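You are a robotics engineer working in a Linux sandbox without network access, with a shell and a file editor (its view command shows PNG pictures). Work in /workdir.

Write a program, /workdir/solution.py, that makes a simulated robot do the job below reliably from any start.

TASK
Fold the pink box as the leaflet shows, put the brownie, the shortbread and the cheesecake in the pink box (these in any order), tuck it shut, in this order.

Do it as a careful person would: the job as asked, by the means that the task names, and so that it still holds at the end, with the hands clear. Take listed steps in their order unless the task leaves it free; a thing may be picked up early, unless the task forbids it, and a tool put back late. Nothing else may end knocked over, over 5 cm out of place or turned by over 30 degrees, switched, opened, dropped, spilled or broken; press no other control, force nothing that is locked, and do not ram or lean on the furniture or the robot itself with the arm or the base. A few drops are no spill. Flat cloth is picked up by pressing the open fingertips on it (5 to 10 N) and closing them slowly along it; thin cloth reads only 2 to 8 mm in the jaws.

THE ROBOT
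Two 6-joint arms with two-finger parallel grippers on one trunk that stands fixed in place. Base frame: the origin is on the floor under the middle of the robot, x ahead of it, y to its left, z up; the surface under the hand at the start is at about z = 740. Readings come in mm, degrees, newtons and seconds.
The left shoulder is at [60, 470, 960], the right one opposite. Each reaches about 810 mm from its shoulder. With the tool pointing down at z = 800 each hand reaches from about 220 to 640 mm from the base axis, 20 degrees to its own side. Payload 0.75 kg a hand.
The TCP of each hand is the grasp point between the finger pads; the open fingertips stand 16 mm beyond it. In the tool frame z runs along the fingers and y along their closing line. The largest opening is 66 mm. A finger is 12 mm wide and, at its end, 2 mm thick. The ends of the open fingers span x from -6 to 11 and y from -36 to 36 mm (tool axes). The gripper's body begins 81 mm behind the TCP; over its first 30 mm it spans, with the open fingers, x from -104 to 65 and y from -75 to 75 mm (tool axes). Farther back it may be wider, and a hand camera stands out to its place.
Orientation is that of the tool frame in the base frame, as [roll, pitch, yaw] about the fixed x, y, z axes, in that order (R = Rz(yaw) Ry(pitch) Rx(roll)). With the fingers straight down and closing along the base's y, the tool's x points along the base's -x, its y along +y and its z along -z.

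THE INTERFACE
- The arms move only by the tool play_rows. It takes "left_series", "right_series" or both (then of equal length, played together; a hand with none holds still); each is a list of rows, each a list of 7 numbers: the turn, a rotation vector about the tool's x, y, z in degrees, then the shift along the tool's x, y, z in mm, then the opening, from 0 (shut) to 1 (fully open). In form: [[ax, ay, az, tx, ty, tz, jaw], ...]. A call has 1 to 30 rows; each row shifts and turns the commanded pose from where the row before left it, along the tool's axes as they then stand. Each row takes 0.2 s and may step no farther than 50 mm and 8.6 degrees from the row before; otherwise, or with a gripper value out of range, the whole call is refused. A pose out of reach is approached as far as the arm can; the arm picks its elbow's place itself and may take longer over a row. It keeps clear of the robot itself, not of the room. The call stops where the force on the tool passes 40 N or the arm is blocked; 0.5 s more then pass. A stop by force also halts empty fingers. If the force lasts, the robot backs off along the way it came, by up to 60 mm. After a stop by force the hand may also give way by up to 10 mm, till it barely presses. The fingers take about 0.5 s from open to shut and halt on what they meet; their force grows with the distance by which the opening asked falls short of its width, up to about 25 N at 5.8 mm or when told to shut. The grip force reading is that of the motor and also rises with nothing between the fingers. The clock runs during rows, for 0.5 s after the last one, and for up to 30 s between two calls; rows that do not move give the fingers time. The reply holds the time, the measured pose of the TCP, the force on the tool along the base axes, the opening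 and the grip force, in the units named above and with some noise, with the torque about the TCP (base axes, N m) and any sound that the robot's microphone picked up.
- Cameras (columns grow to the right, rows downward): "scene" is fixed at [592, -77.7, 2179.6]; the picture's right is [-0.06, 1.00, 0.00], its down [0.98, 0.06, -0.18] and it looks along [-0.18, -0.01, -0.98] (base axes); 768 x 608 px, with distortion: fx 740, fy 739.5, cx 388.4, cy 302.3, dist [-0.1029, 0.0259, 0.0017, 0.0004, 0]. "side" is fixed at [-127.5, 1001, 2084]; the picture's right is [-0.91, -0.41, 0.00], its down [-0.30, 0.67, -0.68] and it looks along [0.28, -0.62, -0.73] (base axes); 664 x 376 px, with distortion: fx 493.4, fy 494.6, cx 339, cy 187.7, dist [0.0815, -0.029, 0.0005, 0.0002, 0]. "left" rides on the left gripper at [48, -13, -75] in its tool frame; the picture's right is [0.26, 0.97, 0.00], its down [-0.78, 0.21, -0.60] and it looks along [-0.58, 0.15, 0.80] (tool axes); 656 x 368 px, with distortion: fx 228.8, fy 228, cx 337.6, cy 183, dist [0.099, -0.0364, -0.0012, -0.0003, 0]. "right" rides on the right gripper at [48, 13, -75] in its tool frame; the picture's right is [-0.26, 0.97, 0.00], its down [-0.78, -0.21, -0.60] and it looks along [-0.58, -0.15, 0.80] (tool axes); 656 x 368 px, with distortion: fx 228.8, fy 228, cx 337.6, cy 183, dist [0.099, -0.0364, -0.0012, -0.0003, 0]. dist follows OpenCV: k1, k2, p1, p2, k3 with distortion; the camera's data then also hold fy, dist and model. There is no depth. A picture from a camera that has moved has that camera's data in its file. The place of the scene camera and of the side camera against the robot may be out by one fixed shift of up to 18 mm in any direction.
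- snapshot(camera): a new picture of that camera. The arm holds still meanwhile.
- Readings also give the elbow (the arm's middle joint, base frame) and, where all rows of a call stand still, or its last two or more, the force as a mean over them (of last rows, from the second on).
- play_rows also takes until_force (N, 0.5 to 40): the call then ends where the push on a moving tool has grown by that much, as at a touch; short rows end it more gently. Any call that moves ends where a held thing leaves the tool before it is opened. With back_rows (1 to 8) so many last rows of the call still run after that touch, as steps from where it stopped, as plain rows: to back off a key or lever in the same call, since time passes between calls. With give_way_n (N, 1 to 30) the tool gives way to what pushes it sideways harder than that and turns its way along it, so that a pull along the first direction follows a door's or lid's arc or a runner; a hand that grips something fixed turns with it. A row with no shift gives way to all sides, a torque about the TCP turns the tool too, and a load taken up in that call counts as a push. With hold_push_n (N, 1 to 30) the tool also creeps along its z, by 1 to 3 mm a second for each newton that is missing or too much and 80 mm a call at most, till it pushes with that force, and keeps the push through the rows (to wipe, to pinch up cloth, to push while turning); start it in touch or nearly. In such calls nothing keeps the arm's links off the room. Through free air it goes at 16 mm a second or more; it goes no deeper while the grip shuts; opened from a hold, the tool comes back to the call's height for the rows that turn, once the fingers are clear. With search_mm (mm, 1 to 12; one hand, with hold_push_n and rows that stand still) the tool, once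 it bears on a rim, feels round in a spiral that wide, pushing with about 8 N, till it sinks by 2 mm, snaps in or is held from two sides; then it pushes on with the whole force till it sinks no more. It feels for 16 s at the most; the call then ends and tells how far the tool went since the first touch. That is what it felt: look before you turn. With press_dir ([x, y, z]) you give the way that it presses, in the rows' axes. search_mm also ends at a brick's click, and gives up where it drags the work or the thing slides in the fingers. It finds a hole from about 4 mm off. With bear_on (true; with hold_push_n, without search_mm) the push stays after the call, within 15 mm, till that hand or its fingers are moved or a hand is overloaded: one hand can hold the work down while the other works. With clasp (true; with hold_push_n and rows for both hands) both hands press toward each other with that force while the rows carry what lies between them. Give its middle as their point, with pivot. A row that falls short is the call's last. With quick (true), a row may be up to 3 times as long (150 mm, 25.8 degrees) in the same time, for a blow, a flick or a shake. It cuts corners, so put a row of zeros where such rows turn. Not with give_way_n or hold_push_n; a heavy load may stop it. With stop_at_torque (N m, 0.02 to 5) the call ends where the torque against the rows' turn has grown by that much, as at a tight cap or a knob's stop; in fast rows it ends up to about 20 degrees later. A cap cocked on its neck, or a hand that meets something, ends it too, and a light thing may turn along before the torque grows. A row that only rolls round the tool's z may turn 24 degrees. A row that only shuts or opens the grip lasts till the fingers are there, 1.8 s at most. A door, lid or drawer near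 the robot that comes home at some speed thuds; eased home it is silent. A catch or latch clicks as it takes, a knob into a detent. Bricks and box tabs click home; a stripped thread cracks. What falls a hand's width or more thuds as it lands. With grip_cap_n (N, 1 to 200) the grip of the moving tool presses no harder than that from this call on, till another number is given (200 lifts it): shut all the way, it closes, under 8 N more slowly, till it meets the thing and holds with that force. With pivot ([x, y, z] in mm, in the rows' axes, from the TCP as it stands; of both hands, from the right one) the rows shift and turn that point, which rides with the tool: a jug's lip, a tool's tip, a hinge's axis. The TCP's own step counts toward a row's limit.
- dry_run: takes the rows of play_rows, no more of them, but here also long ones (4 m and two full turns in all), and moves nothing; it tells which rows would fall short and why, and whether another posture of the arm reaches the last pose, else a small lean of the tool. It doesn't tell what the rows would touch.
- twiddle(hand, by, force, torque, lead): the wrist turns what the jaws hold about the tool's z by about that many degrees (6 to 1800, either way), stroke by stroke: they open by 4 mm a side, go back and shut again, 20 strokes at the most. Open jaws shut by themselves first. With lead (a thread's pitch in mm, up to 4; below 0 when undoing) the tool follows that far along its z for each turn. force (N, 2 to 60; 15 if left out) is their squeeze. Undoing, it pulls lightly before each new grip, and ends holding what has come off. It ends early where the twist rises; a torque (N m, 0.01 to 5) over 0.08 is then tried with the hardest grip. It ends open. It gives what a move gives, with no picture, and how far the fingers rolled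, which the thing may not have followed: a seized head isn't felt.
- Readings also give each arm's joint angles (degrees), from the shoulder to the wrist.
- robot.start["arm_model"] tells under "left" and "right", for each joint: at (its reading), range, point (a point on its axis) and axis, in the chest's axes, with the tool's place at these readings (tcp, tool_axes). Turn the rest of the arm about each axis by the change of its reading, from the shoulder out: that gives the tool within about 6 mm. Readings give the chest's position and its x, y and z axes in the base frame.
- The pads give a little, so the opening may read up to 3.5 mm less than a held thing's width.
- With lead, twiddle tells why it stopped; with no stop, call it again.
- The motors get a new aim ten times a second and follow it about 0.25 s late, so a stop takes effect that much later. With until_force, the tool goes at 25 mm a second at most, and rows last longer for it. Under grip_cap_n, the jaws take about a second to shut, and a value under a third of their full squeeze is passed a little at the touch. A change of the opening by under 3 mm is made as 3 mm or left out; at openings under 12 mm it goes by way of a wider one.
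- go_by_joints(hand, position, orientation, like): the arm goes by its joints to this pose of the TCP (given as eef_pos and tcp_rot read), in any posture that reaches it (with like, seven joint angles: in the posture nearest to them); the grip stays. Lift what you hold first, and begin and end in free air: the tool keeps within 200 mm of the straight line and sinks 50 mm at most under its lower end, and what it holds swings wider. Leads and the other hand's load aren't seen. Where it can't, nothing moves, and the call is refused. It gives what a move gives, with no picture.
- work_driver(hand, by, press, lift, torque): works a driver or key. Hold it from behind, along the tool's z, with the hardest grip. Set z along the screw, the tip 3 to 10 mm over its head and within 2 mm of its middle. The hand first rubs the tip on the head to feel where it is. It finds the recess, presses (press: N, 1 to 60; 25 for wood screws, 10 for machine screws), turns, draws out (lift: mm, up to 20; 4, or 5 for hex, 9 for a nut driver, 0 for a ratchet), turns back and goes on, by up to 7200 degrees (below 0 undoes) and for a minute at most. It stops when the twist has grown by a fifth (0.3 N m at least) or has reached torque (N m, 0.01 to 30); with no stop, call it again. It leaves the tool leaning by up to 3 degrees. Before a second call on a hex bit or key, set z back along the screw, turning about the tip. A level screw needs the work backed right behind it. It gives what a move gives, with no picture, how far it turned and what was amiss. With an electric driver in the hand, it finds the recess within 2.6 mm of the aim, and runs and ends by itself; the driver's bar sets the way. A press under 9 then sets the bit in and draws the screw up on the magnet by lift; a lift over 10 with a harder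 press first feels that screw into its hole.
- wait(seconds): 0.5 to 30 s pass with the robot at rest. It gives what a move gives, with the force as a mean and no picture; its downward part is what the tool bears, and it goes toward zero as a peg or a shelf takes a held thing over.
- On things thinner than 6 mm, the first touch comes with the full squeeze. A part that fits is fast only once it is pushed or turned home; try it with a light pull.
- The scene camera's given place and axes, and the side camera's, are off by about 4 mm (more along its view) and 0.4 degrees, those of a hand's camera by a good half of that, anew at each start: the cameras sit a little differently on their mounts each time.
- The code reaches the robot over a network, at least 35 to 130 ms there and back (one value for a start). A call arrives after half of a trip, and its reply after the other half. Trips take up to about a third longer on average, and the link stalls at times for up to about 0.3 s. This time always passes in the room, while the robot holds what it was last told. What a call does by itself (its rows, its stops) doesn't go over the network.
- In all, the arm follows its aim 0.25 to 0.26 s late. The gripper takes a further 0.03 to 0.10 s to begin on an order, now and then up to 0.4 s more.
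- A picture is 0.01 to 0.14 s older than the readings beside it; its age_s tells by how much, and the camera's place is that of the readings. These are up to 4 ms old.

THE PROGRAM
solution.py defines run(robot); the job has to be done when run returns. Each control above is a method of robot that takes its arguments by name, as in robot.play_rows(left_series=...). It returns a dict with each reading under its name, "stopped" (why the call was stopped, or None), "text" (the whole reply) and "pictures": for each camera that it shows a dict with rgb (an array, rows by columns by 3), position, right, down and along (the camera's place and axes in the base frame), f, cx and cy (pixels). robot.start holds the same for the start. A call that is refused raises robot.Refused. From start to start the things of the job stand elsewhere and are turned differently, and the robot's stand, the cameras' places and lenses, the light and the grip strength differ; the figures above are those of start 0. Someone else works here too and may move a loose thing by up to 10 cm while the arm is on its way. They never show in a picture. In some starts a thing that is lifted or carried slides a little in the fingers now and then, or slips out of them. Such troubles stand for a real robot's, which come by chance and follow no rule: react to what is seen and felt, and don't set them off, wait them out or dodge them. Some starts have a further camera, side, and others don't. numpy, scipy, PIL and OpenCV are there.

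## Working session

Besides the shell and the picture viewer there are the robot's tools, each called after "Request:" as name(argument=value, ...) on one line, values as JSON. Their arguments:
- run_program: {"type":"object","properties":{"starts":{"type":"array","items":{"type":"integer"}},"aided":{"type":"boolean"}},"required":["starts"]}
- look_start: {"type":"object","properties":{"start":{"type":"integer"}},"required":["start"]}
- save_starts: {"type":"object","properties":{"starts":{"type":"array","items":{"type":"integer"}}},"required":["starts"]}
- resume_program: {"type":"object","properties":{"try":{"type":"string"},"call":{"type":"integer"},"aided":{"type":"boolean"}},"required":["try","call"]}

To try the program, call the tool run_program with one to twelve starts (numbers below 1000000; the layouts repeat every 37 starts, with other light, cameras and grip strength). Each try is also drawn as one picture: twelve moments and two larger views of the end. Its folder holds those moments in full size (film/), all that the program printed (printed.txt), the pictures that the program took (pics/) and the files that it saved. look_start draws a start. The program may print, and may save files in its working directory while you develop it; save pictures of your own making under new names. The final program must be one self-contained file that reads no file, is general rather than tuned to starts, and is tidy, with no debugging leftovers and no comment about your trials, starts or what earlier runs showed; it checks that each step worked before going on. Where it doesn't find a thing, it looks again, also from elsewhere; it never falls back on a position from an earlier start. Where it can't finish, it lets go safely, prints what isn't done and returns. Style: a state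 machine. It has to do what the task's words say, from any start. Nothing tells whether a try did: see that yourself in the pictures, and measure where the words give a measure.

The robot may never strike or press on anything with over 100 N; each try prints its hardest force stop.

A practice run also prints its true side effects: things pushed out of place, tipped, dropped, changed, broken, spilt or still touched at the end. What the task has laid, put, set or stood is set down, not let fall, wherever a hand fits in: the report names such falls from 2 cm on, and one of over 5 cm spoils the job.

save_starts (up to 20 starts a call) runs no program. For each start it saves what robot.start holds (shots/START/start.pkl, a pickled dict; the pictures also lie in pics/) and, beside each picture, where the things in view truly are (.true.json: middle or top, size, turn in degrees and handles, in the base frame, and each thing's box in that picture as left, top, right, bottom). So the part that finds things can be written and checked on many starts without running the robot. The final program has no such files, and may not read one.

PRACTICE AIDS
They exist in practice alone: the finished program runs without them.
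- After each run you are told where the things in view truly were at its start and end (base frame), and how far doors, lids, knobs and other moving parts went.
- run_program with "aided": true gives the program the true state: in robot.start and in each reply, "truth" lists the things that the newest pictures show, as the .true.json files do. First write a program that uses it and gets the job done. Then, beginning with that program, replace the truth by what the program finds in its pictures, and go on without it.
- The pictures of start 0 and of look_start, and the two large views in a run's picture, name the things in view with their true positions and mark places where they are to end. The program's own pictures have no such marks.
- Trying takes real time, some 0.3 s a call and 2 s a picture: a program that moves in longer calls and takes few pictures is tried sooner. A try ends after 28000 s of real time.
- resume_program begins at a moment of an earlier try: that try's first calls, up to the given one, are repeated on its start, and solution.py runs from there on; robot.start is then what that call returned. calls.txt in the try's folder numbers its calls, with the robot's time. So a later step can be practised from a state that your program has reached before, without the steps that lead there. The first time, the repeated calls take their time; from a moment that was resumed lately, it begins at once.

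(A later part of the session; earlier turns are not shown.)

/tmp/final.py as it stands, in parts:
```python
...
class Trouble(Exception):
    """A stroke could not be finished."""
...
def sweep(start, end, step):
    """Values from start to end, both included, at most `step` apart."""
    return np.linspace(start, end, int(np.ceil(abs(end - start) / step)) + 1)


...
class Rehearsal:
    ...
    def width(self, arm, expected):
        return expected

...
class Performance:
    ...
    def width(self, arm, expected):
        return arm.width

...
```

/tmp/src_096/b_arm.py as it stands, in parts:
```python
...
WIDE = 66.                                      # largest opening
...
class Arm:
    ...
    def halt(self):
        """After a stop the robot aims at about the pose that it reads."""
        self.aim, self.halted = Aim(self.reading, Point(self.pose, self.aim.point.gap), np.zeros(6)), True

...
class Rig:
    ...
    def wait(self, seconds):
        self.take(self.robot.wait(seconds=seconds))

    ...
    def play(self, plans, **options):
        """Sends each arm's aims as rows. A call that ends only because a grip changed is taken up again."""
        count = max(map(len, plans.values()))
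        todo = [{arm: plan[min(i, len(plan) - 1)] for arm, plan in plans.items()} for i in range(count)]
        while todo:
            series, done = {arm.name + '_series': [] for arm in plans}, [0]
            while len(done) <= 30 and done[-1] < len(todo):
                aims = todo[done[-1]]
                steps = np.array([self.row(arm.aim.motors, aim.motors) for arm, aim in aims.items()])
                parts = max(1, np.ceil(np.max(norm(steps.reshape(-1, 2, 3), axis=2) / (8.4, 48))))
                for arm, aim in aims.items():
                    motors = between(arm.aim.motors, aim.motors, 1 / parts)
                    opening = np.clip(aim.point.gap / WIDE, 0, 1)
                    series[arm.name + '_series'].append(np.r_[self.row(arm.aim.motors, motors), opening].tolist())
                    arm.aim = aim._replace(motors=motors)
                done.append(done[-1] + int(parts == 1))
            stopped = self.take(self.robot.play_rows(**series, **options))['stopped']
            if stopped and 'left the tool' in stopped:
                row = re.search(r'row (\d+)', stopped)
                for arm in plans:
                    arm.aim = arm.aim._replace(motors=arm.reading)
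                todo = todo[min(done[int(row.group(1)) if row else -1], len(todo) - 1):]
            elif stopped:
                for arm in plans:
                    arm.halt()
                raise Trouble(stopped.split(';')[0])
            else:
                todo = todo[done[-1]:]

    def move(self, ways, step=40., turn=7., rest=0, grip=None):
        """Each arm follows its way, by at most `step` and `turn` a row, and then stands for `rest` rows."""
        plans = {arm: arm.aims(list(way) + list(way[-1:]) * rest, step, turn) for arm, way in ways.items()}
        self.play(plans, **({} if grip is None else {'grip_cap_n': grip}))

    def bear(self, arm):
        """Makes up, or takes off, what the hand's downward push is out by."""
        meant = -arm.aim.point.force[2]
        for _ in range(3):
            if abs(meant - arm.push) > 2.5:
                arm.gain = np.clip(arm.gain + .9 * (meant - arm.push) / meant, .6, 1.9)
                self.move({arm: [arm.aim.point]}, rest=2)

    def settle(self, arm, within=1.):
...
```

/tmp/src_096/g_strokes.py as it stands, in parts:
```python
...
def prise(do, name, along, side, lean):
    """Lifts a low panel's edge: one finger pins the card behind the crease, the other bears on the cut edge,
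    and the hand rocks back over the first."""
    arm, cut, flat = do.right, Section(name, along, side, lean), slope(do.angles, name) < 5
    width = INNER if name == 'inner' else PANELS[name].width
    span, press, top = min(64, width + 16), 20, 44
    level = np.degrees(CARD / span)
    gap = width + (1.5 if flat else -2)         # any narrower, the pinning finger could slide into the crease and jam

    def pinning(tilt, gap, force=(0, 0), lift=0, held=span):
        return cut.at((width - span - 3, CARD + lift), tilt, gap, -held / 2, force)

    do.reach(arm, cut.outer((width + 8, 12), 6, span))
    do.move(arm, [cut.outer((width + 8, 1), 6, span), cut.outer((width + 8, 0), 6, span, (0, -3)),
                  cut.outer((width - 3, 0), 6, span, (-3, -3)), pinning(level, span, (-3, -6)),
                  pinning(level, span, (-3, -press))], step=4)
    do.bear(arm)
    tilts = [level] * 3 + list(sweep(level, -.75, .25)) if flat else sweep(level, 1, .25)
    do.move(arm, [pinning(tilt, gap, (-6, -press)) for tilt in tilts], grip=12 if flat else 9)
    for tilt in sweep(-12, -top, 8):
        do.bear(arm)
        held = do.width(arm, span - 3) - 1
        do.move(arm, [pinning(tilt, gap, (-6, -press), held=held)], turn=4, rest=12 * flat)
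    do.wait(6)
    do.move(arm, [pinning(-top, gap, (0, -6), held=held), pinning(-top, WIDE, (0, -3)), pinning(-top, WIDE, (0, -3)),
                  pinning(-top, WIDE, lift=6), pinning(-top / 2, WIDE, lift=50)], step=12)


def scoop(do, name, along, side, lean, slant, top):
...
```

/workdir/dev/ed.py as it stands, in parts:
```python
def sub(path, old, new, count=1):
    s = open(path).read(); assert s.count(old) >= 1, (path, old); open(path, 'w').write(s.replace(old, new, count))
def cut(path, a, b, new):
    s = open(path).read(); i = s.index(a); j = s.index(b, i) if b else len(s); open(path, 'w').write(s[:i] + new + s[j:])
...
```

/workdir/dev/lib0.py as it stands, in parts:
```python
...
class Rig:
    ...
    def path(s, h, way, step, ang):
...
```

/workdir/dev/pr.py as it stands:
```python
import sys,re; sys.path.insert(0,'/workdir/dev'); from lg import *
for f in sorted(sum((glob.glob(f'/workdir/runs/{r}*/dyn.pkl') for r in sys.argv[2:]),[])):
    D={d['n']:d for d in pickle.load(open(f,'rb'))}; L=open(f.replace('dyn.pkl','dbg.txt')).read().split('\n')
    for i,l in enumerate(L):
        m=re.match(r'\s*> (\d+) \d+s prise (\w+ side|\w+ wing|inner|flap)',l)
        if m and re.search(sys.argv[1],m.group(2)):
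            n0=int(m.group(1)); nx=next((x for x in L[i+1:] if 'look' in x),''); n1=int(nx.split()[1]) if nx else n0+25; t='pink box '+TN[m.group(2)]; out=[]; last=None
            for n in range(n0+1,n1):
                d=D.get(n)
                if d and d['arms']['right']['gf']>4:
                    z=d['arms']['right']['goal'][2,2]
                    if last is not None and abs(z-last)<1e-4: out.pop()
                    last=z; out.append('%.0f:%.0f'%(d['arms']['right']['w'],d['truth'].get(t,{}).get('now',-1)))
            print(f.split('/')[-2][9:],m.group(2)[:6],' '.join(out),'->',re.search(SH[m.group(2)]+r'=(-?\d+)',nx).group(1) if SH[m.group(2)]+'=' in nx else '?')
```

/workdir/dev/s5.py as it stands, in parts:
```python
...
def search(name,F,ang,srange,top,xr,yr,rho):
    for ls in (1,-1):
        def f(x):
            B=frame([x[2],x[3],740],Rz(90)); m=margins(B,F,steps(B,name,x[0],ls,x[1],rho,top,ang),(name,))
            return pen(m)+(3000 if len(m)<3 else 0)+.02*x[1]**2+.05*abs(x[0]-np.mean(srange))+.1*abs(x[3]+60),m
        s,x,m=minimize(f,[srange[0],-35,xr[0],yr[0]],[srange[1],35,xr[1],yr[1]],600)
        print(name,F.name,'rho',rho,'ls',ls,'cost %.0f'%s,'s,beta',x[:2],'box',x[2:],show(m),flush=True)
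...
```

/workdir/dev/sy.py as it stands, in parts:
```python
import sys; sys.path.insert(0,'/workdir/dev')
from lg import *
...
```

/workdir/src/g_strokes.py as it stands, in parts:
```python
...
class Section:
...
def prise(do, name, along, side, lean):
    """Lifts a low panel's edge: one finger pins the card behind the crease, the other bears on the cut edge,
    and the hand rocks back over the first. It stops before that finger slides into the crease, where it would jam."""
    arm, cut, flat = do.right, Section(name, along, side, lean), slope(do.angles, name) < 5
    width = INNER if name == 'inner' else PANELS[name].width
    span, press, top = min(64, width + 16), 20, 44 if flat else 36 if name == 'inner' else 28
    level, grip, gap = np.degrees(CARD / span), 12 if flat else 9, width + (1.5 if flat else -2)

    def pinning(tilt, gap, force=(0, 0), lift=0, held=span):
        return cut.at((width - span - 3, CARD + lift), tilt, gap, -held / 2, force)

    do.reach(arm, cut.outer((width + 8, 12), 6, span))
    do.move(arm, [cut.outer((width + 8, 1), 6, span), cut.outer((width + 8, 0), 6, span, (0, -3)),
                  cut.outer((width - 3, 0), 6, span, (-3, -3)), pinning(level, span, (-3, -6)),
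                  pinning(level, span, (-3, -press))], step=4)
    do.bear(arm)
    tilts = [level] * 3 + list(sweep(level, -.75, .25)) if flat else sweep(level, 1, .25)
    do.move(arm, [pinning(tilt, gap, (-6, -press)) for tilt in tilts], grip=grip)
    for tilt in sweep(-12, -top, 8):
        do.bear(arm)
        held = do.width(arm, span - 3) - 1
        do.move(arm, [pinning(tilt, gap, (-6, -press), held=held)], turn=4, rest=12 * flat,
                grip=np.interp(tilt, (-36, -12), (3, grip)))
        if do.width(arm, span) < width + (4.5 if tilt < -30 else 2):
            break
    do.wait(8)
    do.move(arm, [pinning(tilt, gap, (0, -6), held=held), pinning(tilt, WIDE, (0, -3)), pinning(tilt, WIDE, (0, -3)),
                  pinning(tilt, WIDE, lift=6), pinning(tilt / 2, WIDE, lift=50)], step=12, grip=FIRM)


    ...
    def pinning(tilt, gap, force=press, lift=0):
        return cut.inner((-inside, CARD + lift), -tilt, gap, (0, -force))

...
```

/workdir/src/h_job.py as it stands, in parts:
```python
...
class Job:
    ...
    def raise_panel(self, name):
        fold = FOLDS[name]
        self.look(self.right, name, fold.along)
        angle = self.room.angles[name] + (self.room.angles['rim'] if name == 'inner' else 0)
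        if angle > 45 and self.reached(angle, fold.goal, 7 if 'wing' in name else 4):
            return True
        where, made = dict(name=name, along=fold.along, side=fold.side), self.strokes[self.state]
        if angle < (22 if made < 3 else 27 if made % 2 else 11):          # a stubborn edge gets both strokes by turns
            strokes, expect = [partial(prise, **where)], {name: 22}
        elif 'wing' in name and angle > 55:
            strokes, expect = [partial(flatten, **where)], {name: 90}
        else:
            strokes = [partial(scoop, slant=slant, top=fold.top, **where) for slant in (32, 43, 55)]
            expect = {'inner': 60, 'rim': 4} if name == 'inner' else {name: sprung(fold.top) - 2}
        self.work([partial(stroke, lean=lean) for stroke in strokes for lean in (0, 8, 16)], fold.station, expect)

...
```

```bash
cd /workdir; grep -n "width\|INNER\b.*=" src/c_box.py | head; sed -n 1,45p src/c_box.py; python3 dev/pr.py 'wing|flap|inner' 096 | cut -c1-200
```

```text
7:WALL, RIM, INNER, LID = 51.1, 6.7, 48.9, 183.3          # from crease to crease, or to the free edge
19:        self.width = ((self.outline - pivot) @ out).max()
70:    length, width, height = CAKES[name]
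71:    return (-length / 2, length / 2), (-width / 2, width / 2), (0, height)
84:        self.leaflet = None                                  # pose of the middle of its foot, and half its width


# ------------------------------------------------------------------------------------------------ the things
# Box frame: origin under the middle of the base, u (x) toward the front wall, v (y) across, z up. The box is
# worked with its front toward the left arm, so that the side at +v is the one near the robot.
CARD = 3.
WALL, RIM, INNER, LID = 51.1, 6.7, 48.9, 183.3          # from crease to crease, or to the free edge
CAKES = {'cheesecake': (65., 42., 23.), 'shortbread': (65., 40., 19.), 'brownie': (50., 50., 22.)}


class Panel:
    """A flat piece of the blank. It turns up about a crease through `pivot`, from which it lies toward `out`."""

    def __init__(self, parent, pivot, out, outline):
        self.parent, self.pivot, self.out = parent, np.r_[pivot, CARD / 2], np.r_[out, 0.]
        outline = np.array(outline, np.float32)
        self.outline = (outline if cv2.contourArea(outline, True) > 0 else outline[::-1]).astype(float)
        self.face = np.insert(self.outline, 2, CARD / 2, 1)
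        self.width = ((self.outline - pivot) @ out).max()
        spots = product(*map(partial(sweep, step=12), self.outline.min(0), self.outline.max(0)))
        self.points = np.array([(*spot, CARD / 2) for spot in spots if cv2.pointPolygonTest(outline, spot, True) > -3])

    def hinge(self, angle):
        R = rotm(angle * np.array([self.out[1], -self.out[0], 0]))
        return frame(self.pivot - R @ self.pivot, R)


def cut_blank():
    def mirrored(*half):
        return list(half) + [(u, -v) for u, v in half[::-1]]

    panels = {
        'base': Panel(None, (0, 0), (0, 0), mirrored((96.6, 91.5), (-96.6, 91.5))),
        'front': Panel('base', (96.6, 0), (1, 0), mirrored((147.7, 92), (96.6, 92))),
        'rim': Panel('front', (147.7, 0), (1, 0), mirrored((154.4, 88.5), (147.7, 88.5))),
        'inner': Panel('rim', (154.4, 0), (1, 0), mirrored((203.3, 86), (154.4, 88.5))),
        'back': Panel('base', (-96.6, 0), (-1, 0), mirrored((-96.6, 92), (-147.7, 92))),
        'lid': Panel('back', (-147.7, 0), (-1, 0), mirrored((-147.7, 87.2), (-331, 87.2))),
        'flap': Panel('lid', (-331, 0), (-1, 0), mirrored((-331, 83), (-374.5, 70.5)))}
    side = np.array([(93.2, 91.5), (93.2, 142.7), (-93.2, 142.7), (-93.2, 91.5)])
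    wing = np.array([(-155, 87.2), (-156, 95), (-162, 105), (-178, 118), (-202, 130.5), (-308, 130.5), (-325, 87.2)])
    ear = np.array([(93.2, 94.5), (152.3, 94.5), (152.3, 131), (132.5, 141), (93.2, 141)])
    for name, v in (('far', -1), ('near', 1)):
        panels[name + ' side'] = Panel('base', (0, 91.5 * v), (0, v), side * (1, v))
        panels[name + ' wing'] = Panel('lid', (0, 87.2 * v), (0, v), wing * (1, v))
63 inner 66:1 65:9 64:14 62:23 -> 10
63 inner 65:11 63:22 62:29 59:40 56:52 51:68 -> 37
63 far wi 59:4 58:20 56:31 55:42 -> 21
63 flap 59:5 58:21 57:32 47:38 46:47 -> 25
63 near w 56:4 55:20 54:30 53:41 50:51 46:56 -> 29
64 inner 65:1 64:9 63:14 55:22 54:28 -> 10
64 inner 63:11 61:22 60:29 58:37 53:49 48:58 -> 31
64 far wi 59:5 58:20 56:31 -> 12
64 far wi 58:15 56:33 54:45 52:57 44:59 42:67 -> 37
64 flap 53:6 52:20 51:30 49:40 48:50 46:58 -> 31
64 near w 54:5 53:20 52:30 50:39 49:49 46:57 -> 31
67 inner 65:2 64:9 63:14 53:21 -> 7
67 inner 66:7 64:18 63:24 61:32 55:44 49:50 -> 26
67 far wi 59:4 58:21 57:31 -> 15
67 far wi 59:17 56:36 54:48 51:61 43:63 -> 40
67 flap 61:1 48:5 -> 28
67 near w 53:5 52:20 51:30 49:39 48:49 46:58 -> 31
68 inner 65:1 64:9 63:14 62:23 52:31 -> 17
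68 inner 59:19 57:31 56:39 53:50 49:61 -> 37
68 far wi 59:4 58:20 57:32 51:38 -> 18
68 flap 62:0 50:5 50:19 49:29 48:38 47:48 -> 31
68 near w 53:5 52:20 51:30 50:40 48:49 46:58 -> 32
92 inner 65:2 64:9 64:14 62:24 54:31 50:38 -> 18
92 far wi 58:4 57:20 56:31 54:41 -> 19
92 flap 62:1 54:5 53:20 52:30 50:40 49:50 46:58 -> 31
92 near w 53:5 52:19 51:29 50:39 49:49 46:57 -> 31
93 inner 65:1 65:9 64:14 54:22 53:28 -> 13
93 inner 65:13 63:26 61:33 59:42 50:51 48:60 -> 32
93 far wi 59:4 58:19 57:30 -> 12
93 far wi 59:14 57:32 55:44 53:55 46:60 44:69 -> 38
93 flap 62:0 46:4 -> 14
93 flap 50:17 48:34 47:44 -> 38
93 near w 53:5 52:20 51:30 48:38 47:47 -> 30
94 inner 65:2 65:9 64:14 55:21 53:28 -> 11
94 inner 64:12 63:24 61:31 59:39 49:45 48:57 -> 30
94 far wi 59:5 58:20 57:32 -> 15
94 far wi 59:16 56:36 54:48 51:60 45:66 42:75 -> 43
94 flap 58:5 56:21 55:32 -> 15
94 flap 62:15 50:18 49:35 47:46 46:56 -> 35
94 near w 53:5 53:20 52:29 49:38 48:48 46:56 -> 30
95 inner 65:2 64:9 64:14 53:20 52:27 -> 16
95 inner 60:18 58:29 57:36 54:46 49:58 -> 31
95 far wi 58:4 57:20 56:31 -> 12
95 far wi 58:14 57:33 55:45 52:56 48:66 44:75 -> 42
95 flap 57:5 56:21 55:32 47:36 -> 23
95 near w 58:5 57:21 56:32 48:38 47:48 45:54 -> 29
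96 inner 65:2 65:9 64:14 62:24 -> 9
96 inner 65:10 64:22 62:28 61:37 57:52 53:65 -> 35
96 far wi 58:4 56:20 55:31 53:41 -> 20
96 flap 59:5 57:21 56:32 -> 16
96 flap 55:19 53:37 51:49 48:59 45:70 -> 45
96 near w 58:5 57:21 56:32 47:36 -> 28
97 inner 65:1 64:9 63:14 54:22 -> 18
97 inner 59:19 57:31 55:39 53:50 -> 38
97 far wi 59:4 58:20 57:32 49:37 -> 18
97 flap 52:4 52:19 51:30 50:40 49:49 46:58 -> 32
97 near w 53:4 52:19 51:29 50:38 49:48 46:58 -> 31
98 inner 64:1 64:8 63:14 55:21 52:26 -> 16
98 inner 62:18 60:30 58:37 55:48 51:62 48:74 -> 44
98 far wi 58:4 57:20 56:31 54:40 -> 21
98 far wi 55:23 52:42 50:54 47:65 43:77 -> 50
98 flap 58:5 57:21 56:31 -> 28
98 near w 59:5 58:20 56:32 54:43 50:52 -> 30
```

```bash
cd /workdir; cp /tmp/src_096/g_strokes.py src/g_strokes.py; cat > /tmp/e1.py <<'EOF'
import sys; sys.path.insert(0,'/workdir/dev')
from ed import *
sub(G, """    span, press, top = min(64, width + 16), 20, 44
""", """    span, press = min(64, width + 16), 20
""")
sub(G, """    for tilt in sweep(-12, -top, 8):""", """    for tilt in sweep(-12, -44, 8):""")
sub(G, """turn=4, rest=12 * flat)
    do.wait(6)
    do.move(arm, [pinning(-top, gap, (0, -6), held=held), pinning(-top, WIDE, (0, -3)), pinning(-top, WIDE, (0, -3)),
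                  pinning(-top, WIDE, lift=6), pinning(-top / 2, WIDE, lift=50)], step=12)""",
"""turn=4, rest=12 * flat)
        if flat and 'side' in name and tilt < -30 and do.width(arm, span) < width + 4:
            break                               # the pinning finger is about to reach the crease
    do.wait(6)
    do.move(arm, [pinning(tilt, gap, (0, -6), held=held), pinning(tilt, WIDE, (0, -3)), pinning(tilt, WIDE, (0, -3)),
                  pinning(tilt, WIDE, lift=6), pinning(tilt / 2, WIDE, lift=50)], step=12)""")
sub(H, """        if angle < (22 if made < 3 else 27 if made % 2 else 11):          # a stubborn edge gets both strokes by turns
""", """        low = 22 if 'wing' in name else 20
        if angle < (low if made < 3 else 27 if made % 2 else 11):         # a stubborn edge gets both strokes by turns
""")
cut(B, """            if stopped and 'left the tool' in stopped:""", """    def move(self, ways, step=40.""",
"""            if stopped:
                self.take_up(stopped, plans)
                row = re.search(r'row (\\d+)', stopped)
                todo = todo[min(done[int(row.group(1)) if row else -1], len(todo) - 1):]
            else:
                todo = todo[done[-1]:]

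    def take_up(self, stopped, moving):
        \"\"\"Any stop makes both arms aim at where they stand, so a hand that holds the work down must press anew.\"\"\"
        standing = {arm: [arm.aim] for arm in self.arms if arm not in moving}
        for arm in self.arms:
            arm.aim = arm.aim._replace(motors=arm.reading)
        if 'left the tool' not in stopped:
            for arm in moving:
                arm.halt()
            raise Trouble(stopped.split(';')[0])
        if standing:
            self.play(standing)

""")
EOF
python3 /tmp/e1.py; cat dev/ed.py; sed -n '/def play/,/def bear/p' src/b_arm.py; cat dev/sy.py
```

```text
def sub(path, old, new, count=1):
    s = open(path).read(); assert s.count(old) >= 1, (path, old); open(path, 'w').write(s.replace(old, new, count))
def cut(path, a, b, new):
    s = open(path).read(); i = s.index(a); j = s.index(b, i) if b else len(s); open(path, 'w').write(s[:i] + new + s[j:])
A, B, C, D, T, E, F, G, H, K = ['/workdir/src/%s.py' % n for n in 'a_geometry b_arm c_box d_sight d_tfit e_eyes f_motion g_strokes h_job'.split()] + ['/workdir/dev/hooks.py']
    def play(self, plans, **options):
        """Sends each arm's aims as rows. A call that ends only because a grip changed is taken up again."""
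        count = max(map(len, plans.values()))
        todo = [{arm: plan[min(i, len(plan) - 1)] for arm, plan in plans.items()} for i in range(count)]
        while todo:
            series, done = {arm.name + '_series': [] for arm in plans}, [0]
            while len(done) <= 30 and done[-1] < len(todo):
                aims = todo[done[-1]]
                steps = np.array([self.row(arm.aim.motors, aim.motors) for arm, aim in aims.items()])
                parts = max(1, np.ceil(np.max(norm(steps.reshape(-1, 2, 3), axis=2) / (8.4, 48))))
                for arm, aim in aims.items():
                    motors = between(arm.aim.motors, aim.motors, 1 / parts)
                    opening = np.clip(aim.point.gap / WIDE, 0, 1)
                    series[arm.name + '_series'].append(np.r_[self.row(arm.aim.motors, motors), opening].tolist())
                    arm.aim = aim._replace(motors=motors)
                done.append(done[-1] + int(parts == 1))
            stopped = self.take(self.robot.play_rows(**series, **options))['stopped']
            if stopped:
                self.take_up(stopped, plans)
                row = re.search(r'row (\d+)', stopped)
                todo = todo[min(done[int(row.group(1)) if row else -1], len(todo) - 1):]
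            else:
                todo = todo[done[-1]:]

    def take_up(self, stopped, moving):
        """Any stop makes both arms aim at where they stand, so a hand that holds the work down must press anew."""
        standing = {arm: [arm.aim] for arm in self.arms if arm not in moving}
        for arm in self.arms:
            arm.aim = arm.aim._replace(motors=arm.reading)
        if 'left the tool' not in stopped:
            for arm in moving:
                arm.halt()
            raise Trouble(stopped.split(';')[0])
        if standing:
            self.play(standing)

    def move(self, ways, step=40., turn=7., rest=0, grip=None):
        """Each arm follows its way, by at most `step` and `turn` a row, and then stands for `rest` rows."""
        plans = {arm: arm.aims(list(way) + list(way[-1:]) * rest, step, turn) for arm, way in ways.items()}
        self.play(plans, **({} if grip is None else {'grip_cap_n': grip}))

    def bear(self, arm):
import sys; sys.path.insert(0,'/workdir/dev')
from lg import *
np.set_printoptions(precision=1,suppress=True,linewidth=200)
def off(a):
    R=Rotation.from_euler('xyz',a['rot'],degrees=True).as_matrix(); rd=frame(a['pos'],R)@frame(TIP*Z)
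    return (rd-a['motors'])[:3,3], rotvec(rd[:3,:3]@a['motors'][:3,:3].T)
run=sys.argv[1]; D=pickle.load(open(f'/workdir/runs/{run}/dyn.pkl','rb'))
S={int(l.split()[1]):' '.join(l.split()[3:6]) for l in open(f'/workdir/runs/{run}/dbg.txt') if l.startswith('  >')}
name=sys.argv[2]; lo,hi=(int(sys.argv[3]),int(sys.argv[4])) if len(sys.argv)>3 else (0,0)
last=None
for d in D:
    a=d['arms'][name]; p,r=off(a)
    if hi:
        key=(tuple(a['goal'][:3,3].round()),tuple(np.round(a['force'])))
        if lo<=d['n']<=hi and key!=last: print(d['n'],a['goal'][:3,3].round(),np.round(a['force']),p,r,'F',np.round(a['F']),'w',a['w'])
        last=key
    elif d['n']-1 in S and a['goal'][2,3]<990: print(d['n'],S[d['n']-1],p,r,'bias',a['bias'])
```

```bash
cd /workdir; cat src/e_eyes.py; cat dev/build.sh; cat dev/hooks.py 2>/dev/null | head -150
```

```text
class Eyes:
    """Looks at the things from good viewpoints and keeps the room up to date."""

    def __init__(self, rig, room):
        self.rig, self.room = rig, room
        self.scene_error = np.eye(4)
        self.table = None                       # the scene camera's view of the table, without the arms
        self.seen = {}                          # for each hand, the pixels that have shown card or wood

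    def park(self, arm):
        pose = hand((280, -480 * arm.side, 1000), 0)
        if not np.allclose(arm.goal, pose):
            travel(self.rig, self.room, arm, Point(pose, WIDE))

    def overview(self):
        for arm in self.rig.arms:
            self.park(arm)
        self.table = self.rig.view()
        self.table.pose = self.scene_error @ self.table.pose
        return self.table

    def view_from(self, arm, eye, target, headings):
        """Takes a picture from as near to `eye` as the hand may go, its camera facing one of these headings."""
        self.park(self.rig.other(arm))
        things, outward = obstacles(self.rig, self.room, arm), heading(target - arm.shoulder)
        headings = sorted(headings, key=lambda looks: abs(wrap(looks - outward)))
        inward = unit((arm.shoulder - eye) * (1, 1, 0))
        for back, up in sorted(product(range(0, 300, 20), (0, 40, 80, -40)), key=norm):
            for looks in headings:
                pose = viewing(arm, eye + back * inward + up * Z, target, looks)
                if arm.room(pose) > 4 and clearance(self.room, things, pose, WIDE) > 30:
                    return self.view_at(arm, pose)
        raise Trouble('the %s hand has no view there' % arm.name)

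    def view_at(self, arm, pose):
        travel(self.rig, self.room, arm, Point(pose, WIDE), rest=2)
        return self.rig.view(arm)

    def mask_fingers(self, views):
        for view in views:
            seen = cv2.medianBlur(np.uint8(np.maximum(view.pink, view.wood) > .55), 5)
            self.seen[view.arm.name] = seen | self.seen.get(view.arm.name, 0)
        for view in views:
            seen = cv2.morphologyEx(self.seen[view.arm.name], cv2.MORPH_CLOSE, np.ones((7, 7)))
            view.free = np.float32(cv2.erode(seen, np.ones((7, 7)), borderValue=0))
        return views

    def blank_points(self):
        return apply(self.room.box, card_points(self.room.angles))

    def cluttered(self, spot):
        """The share of the table round a spot that does not show bare wood."""
        around = np.arange(-45, 46, 5.)
        bare = np.float32((self.table.wood > .4) & (self.table.wood > 2 * self.table.pink))
        return 1 - self.table.plan(bare, spot[0] + around, spot[1] + around, TABLE).mean()

    def find_box(self, view, turns):
        for angles in self.room.shapes():
            box = find_box(view, angles, np.array([400., -150]), (300, 400), turns, 6.)
            if box is not None:
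                x, y, turn = place_of(box)
                box = find_box(view, angles, np.array([x, y]), (12, 12), turn + np.arange(-4, 5), 2.)
            if box is not None:
                return box
        raise Trouble('the box is not in sight')

    def find_cake(self, name, not_at=None):
        """Searches the table for a cake, from above and then with the left hand's camera."""
        cake = find_cake(self.table, name, np.array([470., 100]), (260, 380), mm=3.)
        if cake is not None and not_at is not None and norm((cake - not_at)[:2, 3]) < 30:
            cake = None
        for x, y in product((360, 520), (60, 200, 340)):
            if cake is None:
                spot = np.array([x, y, TABLE])
                view = self.view_from(self.rig.left, spot + 330 * Z, spot, (0, -90, 90))
                cake = find_cake(view, name, spot[:2], (160, 160), mm=2.)
        if cake is None:
            raise Trouble('the %s is not in sight' % name)
        return cake

    def survey(self):
        view = self.overview()
        self.room.box, self.room.leaflet = self.find_box(view, np.arange(0, 360, 4.)), find_leaflet(view)
        self.room.cakes = {name: self.find_cake(name) for name in CAKES}
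        self.room.table_from = np.vstack([self.blank_points(), self.room.cake_points()])[:, 0].min()
        return True

    def blank_views(self, arm):
        """Views of the flat blank from hand poses like those of the strokes, or as near to them as there is room."""
        self.park(self.rig.other(arm))
        box, things = self.room.box, obstacles(self.rig, self.room, arm)
        outward = heading(box[:3, 3] - arm.shoulder)
        for looks, lean, roll, ahead, height in ((-70, -3, -9, -30, 130), (0, -30, 0, -30, 150), (70, -3, 9, -30, 130),
                                                 (70, 9, -28, 10, 70), (0, 25, 0, -10, 70), (-70, 9, 28, 10, 70),
                                                 (-20, -9, 30, -60, 80), (20, -9, -30, -60, 80)):
            for up, back in sorted(product((0, 40, 80, 120), range(-40, 400, 10)), key=lambda by: by[0] + abs(by[1])):
                pose = hand(box[:3, 3] + Rz(outward) @ (ahead - back, 0, height + up), outward + looks, lean, roll)
                if arm.room(pose) > 4 and clearance(self.room, things, pose, WIDE) > 35:
                    yield self.view_at(arm, pose)
                    break

    def calibrate(self):
        """Finds the arms' joint offsets and the cameras' seats from views of the flat blank."""
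        before = self.room.box
        views = self.mask_fingers([view for arm in self.rig.arms[::-1] for view in self.blank_views(arm)])
        sightings = list(filter(None, (sight_blank(view, before) for view in views)))
        self.survey()
        moved = place_of(inv(before) @ self.room.box)
        if norm(moved[:2]) > 4 or abs(moved[2]) > 1.5:
            raise Trouble('the blank was moved meanwhile')
        if any(sum(sighting[0].arm is arm for sighting in sightings) < 4 for arm in self.rig.arms):
            raise Trouble('too few views of the blank')
        box = calibrate(self.rig.arms, sightings, before)
        self.scene_error = frame((box - before)[:3, 3]) @ self.scene_error
        self.survey()
        self.room.box = box
        return True

    def viewpoints(self, name, along):
        """What to look at to judge a crease, the way across it, and two places to look from (box frame)."""
        panel = PANELS[name]
        if name.endswith(' ear'):
            spot, out = np.array([93 * panel.out[0], 60 * PANELS[panel.parent].out[1], 30]), X
        elif name == 'base':
            spot, out = np.array([30, 0, 30]), X
        elif name == 'flap' and self.room.shapes()[0]['lid'] > 20:
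            return np.array([-10, 0, 70]), X, [(20, 0, 370), (200, 0, 290)]
        else:
            on_crease = panel.pivot + along * abs(panel.out[[1, 0, 2]])
            spot = apply(unfolded(self.room.shapes()[0])[name], on_crease + .4 * panel.width * panel.out)
            out = panel.out
        return spot, out, [spot + 250 * Z + aside * out for aside in (-95, 95)]

    def look(self, arm, name, along=0.):
        """Two views of a panel, from either side of its crease, give the box's pose and its creases' angles."""
        room = self.room
        for _ in range(3):
            spot, out, eyes = self.viewpoints(name, along)
            eyes = sorted(apply(room.box, eyes), key=lambda eye: norm(eye - arm.pose[:3, 3]))
            headings = heading(room.box[:3, :3] @ out) + np.array([0, 180])
            if self.observe([self.view_from(arm, eye, apply(room.box, spot), headings) for eye in eyes], name):
                return
            room.box = self.find_box(self.overview(), place_of(room.box)[2] + np.arange(-40, 41, 4.))
        raise Trouble('the box cannot be made out')

    def observe(self, views, name):
        """Fits the box to the views and tells whether it fits. Creases are let loose where edges are missing."""
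        room = self.room
        loose = {crease for crease, angle in room.expected.items()
                 if crease == name or abs(angle - room.angles[crease]) > 14}
        self.mask_fingers(views)
        fit = best_fit(views, room.box, room.shapes(), loose)
        astray = {crease for panel, found, due in zip(PANELS, *fit.support(fit.x)) if found < .4 * due - 6
                  for crease in line_of(panel)}
        if astray:
            shapes = [fit.angles(fit.x)]
            if room.shapes()[0]['front'] > 75:
                shapes.append({**room.angles, **UNROLLED})
            again = best_fit(views, on_table(*fit.x[:3]), shapes, loose | astray)
            fit = again if again.worth(again.x) > fit.worth(fit.x) + 12 else fit
        found, due = map(sum, fit.support(fit.x))
        if found > max(50, .6 * due):
            room.box, room.angles, room.expected = on_table(*fit.x[:3]), fit.seen_angles(), {}
            if room.angles['front'] > 75:                    # it stays upright only when rolled over the ears
                room.angles.update(ROLLED)
            return True

    def look_at_cake(self, name, close=True):
        """Finds a cake with a hand's camera; with `close`, again from just above it."""
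        room, height = self.room, 270
        for _ in range(5):
            was = room.cakes[name]
            arm = min(self.rig.arms, key=lambda arm: norm(was[:3, 3] - arm.shoulder) + 90 * (arm is self.rig.right))
            target = was[:3, 3] + 20 * Z
            view = self.view_from(arm, target + height * Z, target, heading(target - arm.shoulder) + np.array([0, 180]))
            boxed = abs(apply(inv(room.box), target)[:2]).max() < 90
            cake = find_cake(view, name, target[:2], (120, 120), TABLE + CARD * boxed, 2.)
            if cake is None:
                self.overview()
                room.cakes[name], height = self.find_cake(name, was), 270
                continue
            room.cakes[name] = cake
            if norm((cake - was)[:2, 3]) < 20:
                fine = find_cake(view, name, cake[:2, 3], (6, 6), cake[2, 3])
                room.cakes[name] = cake if fine is None else fine
                if not close or height < 200:
                    return
                height = 165
        raise Trouble('the %s is not in sight' % name)
#!/bin/bash
# build.sh "RESUME=..;UNTIL=..;SEE=.." extra files
cd /workdir; { cat src/*.py | sed 's/^    return frame((x, y, foot), Rz(turn)) if score/    view.score = score\n&/; s/^        if found > max(50, .6 \* due)/        self.fit, self.astray = fit, astray\n&/'; cat dev/hooks.py; echo "RESUME = UNTIL = None; SEE = 2; VISITS = 99"; echo "$1"; shift; for f in "$@"; do cat dev/$f; done; } > solution.py; python3 -m py_compile solution.py


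# ==== development hooks
import pickle, os, time, sys, gzip, traceback
_print = print; LINES = []
def print(*a, file=None, **k):
    import io; b = io.StringIO(); _print(*a, file=b, **k); LINES.append(b.getvalue())
    if MOCK or LINES[-1].startswith(('END', 'Not done', 'HALT')): _print(LINES[-1], end='')
    else: open('dbg.txt', 'a').write(LINES[-1])
MOCK = False; LASTV = []
np.set_printoptions(precision=1, suppress=True, linewidth=220)
TN = {'far side': 'left side', 'near side': 'right side', 'front': 'front wall', 'rim': 'wall top', 'inner': 'inner wall', 'back': 'back wall', 'lid': 'lid', 'flap': 'lid flap', 'far wing': 'left lid wing', 'near wing': 'right lid wing', 'far front ear': 'left front ear', 'far back ear': 'left back ear', 'near front ear': 'right front ear', 'near back ear': 'right back ear'}
SH = dict(zip(TN, 'FS NS FW RIM IW BW LID FL fw nw ffe fbe nfe nbe'.split()))
class Spy:
    def __init__(s, robot):
        s._r = robot; s.start = robot.start; s.Refused = robot.Refused; s.n = 0; s.truth = {}; s.fresh = {}; s.t = 0; s.log = []; s.dyn = []; s.rig = None; s.note(robot.start)
    def note(s, r):
        s.t = r.get('time_s', s.t)
        if r.get('truth'): s.fresh = {t['name']: t for t in r['truth']}; s.truth.update(s.fresh)
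    def __getattr__(s, name):
        f = getattr(s._r, name)
        def call(**kw):
            r = f(**kw); s.n += 1; s.note(r)
            extra = [l for l in r['text'].split('\n') if l and not l.startswith(('time_s', 'left_', 'right_', 'chest', 'left joints allow', 'right joints allow', 'taken', 'stops so far')) and 'left the tool' not in l]
            if extra: print('   !!', s.n, [e[:140] for e in extra])
            if name == 'snapshot': s.pic = r['pictures'][kw['camera']]
            elif s.rig: s.dyn.append(dict(n=s.n, t=s.t, truth=dict(s.fresh), arms={a.name: dict(goal=a.goal, force=a.aim.point.force, gap=a.aim.point.gap, motors=a.aim.motors, lead=a.aim.lead, bias=a.bias, offset=a.offset, pos=r[a.name+'_eef_pos'], rot=r[a.name+'_tcp_rot'], F=r[a.name+'_force'], w=r[a.name+'_grip_width'], gf=r[a.name+'_gripper_force']) for a in s.rig.arms}))
            return r
        return call
def true_state(T, angles, F=None):
    """T: all that was ever told; F: what the newest pictures show"""
    F = F if F and 'pink box' in F else T
    A = dict(angles); A.update({n: T['pink box '+t]['now'] for n, t in TN.items() if 'pink box '+t in T})
    b = F['pink box']; x0 = np.array([*b['centre'][:2], b['yaw']-90.])
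    if 'pink box back wall' not in F and 'pink box lid' in F and A['back'] > 3:
        p = apply(inv(on_table(*x0)), F['pink box lid']['pivot']); A['back'] = heading([-p[0]-96.6, p[2]-1.5])
    U = unfolded(A); M, P = [np.zeros(3)], [b['centre']]
    for n, t in TN.items():
        if 'pink box '+t in F and 'ear' not in n and 'wing' not in n and (PANELS[n].parent == 'base' or 'pink box '+TN[PANELS[n].parent] in F):
            M.append(apply(U[n], PANELS[n].pivot)); P.append(F['pink box '+t]['pivot'])
    M, P = np.array(M), np.array(P, float)
    x = least_squares(lambda x: np.r_[(apply(on_table(*x), M)-P)[:, :2].ravel(), x[2]-x0[2]], x0).x
    return on_table(*x), A
def show(A): return ' '.join('%s=%.0f' % (SH[n], a) for n, a in A.items() if abs(a) > .9)
def packed(pic): return {**pic, 'rgb': cv2.imencode('.png', pic['rgb'])[1]}
_view = Rig.view
def view(self, arm=None):
    v = _view(self, arm); v.record = dict(n=self.robot.n, pic=packed(self.robot.pic), pose=v.pose, arm=arm and arm.name, q=arm and arm.q); LASTV[:] = [v]; return v
Rig.view = view
_perform = Job.perform
def perform(self, stroke, place, cake=None):
    f = getattr(stroke, 'func', stroke); k = getattr(stroke, 'keywords', {}); spy = self.rig.robot
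    print('  >', spy.n, '%.0fs' % spy.t, f.__name__, *[getattr(getattr(v, 'func', v), '__name__', None) or getattr(v, 'name', None) or (place_of(v).round() if n == 'to' else v) for n, v in k.items() if n not in ('grasp', 'hook')], 'margin %.0f' % self.rehearse(stroke, place, cake).margin)
    _perform(self, stroke, place, cake)
Job.perform = perform
_calibrate = calibrate
def calibrate(arms, sightings, box):
    B = _calibrate(arms, sightings, box); job = JOB[0]; spy = job.rig.robot
    print('  cal', [sum(s[0].arm is a for s in sightings) for a in arms], *[a.offset for a in arms])
    spy.log.append(dict(kind='cal', views=[s[0].record for s in sightings], box0=box, box=B, truth=dict(spy.truth)))
    if spy.truth: job.delta = (B-true_state(spy.truth, job.room.angles, spy.fresh)[0])[:3, 3]; print('  delta', job.delta)
    return B
_look_at_cake = Eyes.look_at_cake
def look_at_cake(self, name, close=True):
    _look_at_cake(self, name, close); spy = self.rig.robot
    if name in spy.truth:
        t = spy.truth[name]; e = place_of(self.room.cakes[name])-[*(t['centre'][:2]+JOB[0].delta[:2]), t['yaw']]; e[2] = wrap(e[2], 90 if name == 'brownie' else 180)
        print('    cake', name, t['centre'], t['tilt'], 'err', e)
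Eyes.look_at_cake = look_at_cake
_find_cake = find_cake
def find_cake(view, name, centre, reach, *a, **k):
    c = _find_cake(view, name, centre, reach, *a, **k); spy = JOB[0].rig.robot
    if max(reach) > 10: spy.log.append(dict(kind='cake' if max(reach) > 50 else 'sees', views=[view.record], name=name, centre=centre, found=c, truth=dict(spy.truth), delta=JOB[0].delta))
    return c
_sees = Performance.sees
def sees(self, arm, name):
    if MOCK: return True
    ok = _sees(self, arm, name); spy = self.rig.robot; t = spy.truth.get(name)
    print('    sees', spy.n, name, ok, '%.2f' % LASTV[0].score, 'true', t and np.array(t['centre'])+JOB[0].delta*(1, 1, 0)-self.place[:3, 3]-CAKES[name][2]/2*Z)
    return ok
_convey = Performance.convey
def convey(self, arm, start, end):
    w = arm.width; _convey(self, arm, start, end); print('    width', w, arm.width)
Performance.convey = convey
Performance.sees = sees
JOB = []
def save(job, name):
    eyes = {k: v for k, v in job.eyes.__dict__.items() if k not in ('rig', 'room', 'table', 'fit', 'astray')}
    pickle.dump(dict(n=job.rig.robot.n, arms=[{**a.__dict__, 'aim': (a.aim.motors, tuple(a.aim.point), a.aim.lead)} for a in job.rig.arms], room=job.room.__dict__, eyes=eyes, table=job.eyes.table and {**job.eyes.table.record, 'pose': job.eyes.table.pose}, clicks=job.rig.clicks, locked=job.locked, state=job.state, visits=job.visits, strokes=job.strokes, delta=job.delta, truth=job.rig.robot.truth), open(name, 'wb'))
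def unpacked(record, arms=()):
    v = View({**record['pic'], 'rgb': cv2.imdecode(record['pic']['rgb'], 1)}, next((a for a in arms if a.name == record['arm']), None)); v.pose = record['pose']; v.q = record['q']; v.record = record; return v
def restore(job, path):
    d = pickle.load(open(path, 'rb')); spy = job.rig.robot; spy.n = d['n']; spy.truth = {**d['truth'], **spy.truth}
    for a, s in zip(job.rig.arms, d['arms']): a.__dict__.update(s); a.aim = Aim(s['aim'][0], Point(*s['aim'][1]), s['aim'][2])
    job.rig.clicks = d.get('clicks', 0); job.locked = d.get('locked', False); job.room.__dict__.update(d['room']); job.eyes.__dict__.update(d['eyes']); job.eyes.table = unpacked(d['table']); job.state, job.visits, job.strokes, job.delta = {'raise the first side wall': 'lay the blank straight'}.get(d['state'], d['state']), d['visits'], d['strokes'], d['delta']
class Halt(BaseException): pass
def run(robot):
    spy = Spy(robot)
    if RESUME: spy.start = {**spy.start, 'pictures': pickle.load(open('/workdir/shots/0/start.pkl', 'rb'))['pictures']}
    job = Job(spy); spy.rig = job.rig; JOB[:] = [job]; job.delta = np.zeros(3); t0 = time.time()
    if RESUME: restore(job, '/workdir/runs/'+RESUME)
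    def hooked(name, f):
        def state():
            if name == UNTIL or job.visits[name] > VISITS: save(job, 'ck_end.pkl'); print('HALT call', spy.n); raise Halt
            job.visits[name] -= 1
            if job.eyes.table: save(job, 'ck_%d.pkl' % spy.n)
            job.visits[name] += 1
            return f()
        return state
    job.states = {n: hooked(n, f) for n, f in job.states.items()}
    try: globals().get('experiment', Job.run)(job)
    except Halt: pass
    except Exception as e: print('END crash', repr(e)[:200], [(f.name, f.lineno) for f in traceback.extract_tb(e.__traceback__)][-4:])
    finally:
        pickle.dump(spy.log, open('log.pkl', 'wb')); pickle.dump(spy.dyn, open('dyn.pkl', 'wb')); print('END', job.state, 'troubles', sum(l.startswith('Trouble') for l in LINES), 'visits', *job.visits.values(), 'calls', spy.n, 'sim %.0f real %.0f cpu %.0f' % (spy.t, time.time()-t0, time.process_time()))
def observe(self, views, name):
    spy = self.rig.robot; job = JOB[0]; room = self.room; rec = dict(kind='look', views=[v.record for v in views], name=name, box0=room.box, angles0=dict(room.angles), expected=dict(room.expected), delta=job.delta, state=job.state); ok = True
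    if spy.truth:
        F = dict(spy.fresh); rec['scene'] = self.rig.view().record; T = dict(spy.truth); F.update(spy.fresh)
        B, A = true_state(T, room.shapes()[0], F); B = frame(job.delta*(1, 1, 0))@B; rec.update(box=B, angles=A, truth=T, fresh=list(F))
    spy.log.append(rec); q = ''
    if SEE:
        ok = _observe(self, views, name); rec.update(box1=room.box, angles1=dict(room.angles)); f, d = map(sum, self.fit.support(self.fit.x)); q = 'q%.2f/%d%s' % (f/max(d, 1), d, '' if ok else ' NOFIT')
    sums = lambda A: {**A, 'inner': A['inner']+A['rim'], 'rim': 0}
    S = A if spy.truth else room.angles; changed = {n: a for n, a in S.items() if abs(a-getattr(job, 'last', {}).get(n, 0)) > 2.5 or n == name}; job.last = dict(S)
    if spy.truth and SEE:
        e = place_of(inv(B)@room.box); bad = show({n: sums(room.angles)[n]-a for n, a in sums(A).items() if abs(sums(room.angles)[n]-a) > 4})
        q = 'ERR %s %s %s' % (e, bad, q) if bad or norm(e[:2]) > 4.5 or abs(e[2]) > 1.2 or not ok else ''
    print('    look', spy.n, name, place_of(B if spy.truth else room.box).round(), ' '.join('%s=%.0f' % (SH[n], a) for n, a in changed.items()), q)
    if spy.truth and SEE < 2: room.box = B; room.angles = {n: a*(abs(a) > 1.5) for n, a in A.items()}; room.expected = {}; return True
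    return ok
_observe = getattr(Eyes, 'observe', None); Eyes.observe = observe
```

```bash
cd /workdir; dev/build.sh "SEE=2"; cat dev/mall.sh; ls runs | tail -3
```

```text
#!/bin/bash
cd /workdir; python3 -u dev/mock2.py ${1:-$(seq 0 2 36)} > /tmp/m0.txt 2>&1 & python3 -u dev/mock2.py ${2:-$(seq 1 2 36)} > /tmp/m1.txt 2>&1; wait
101_start87
101_start90
101_start91
```

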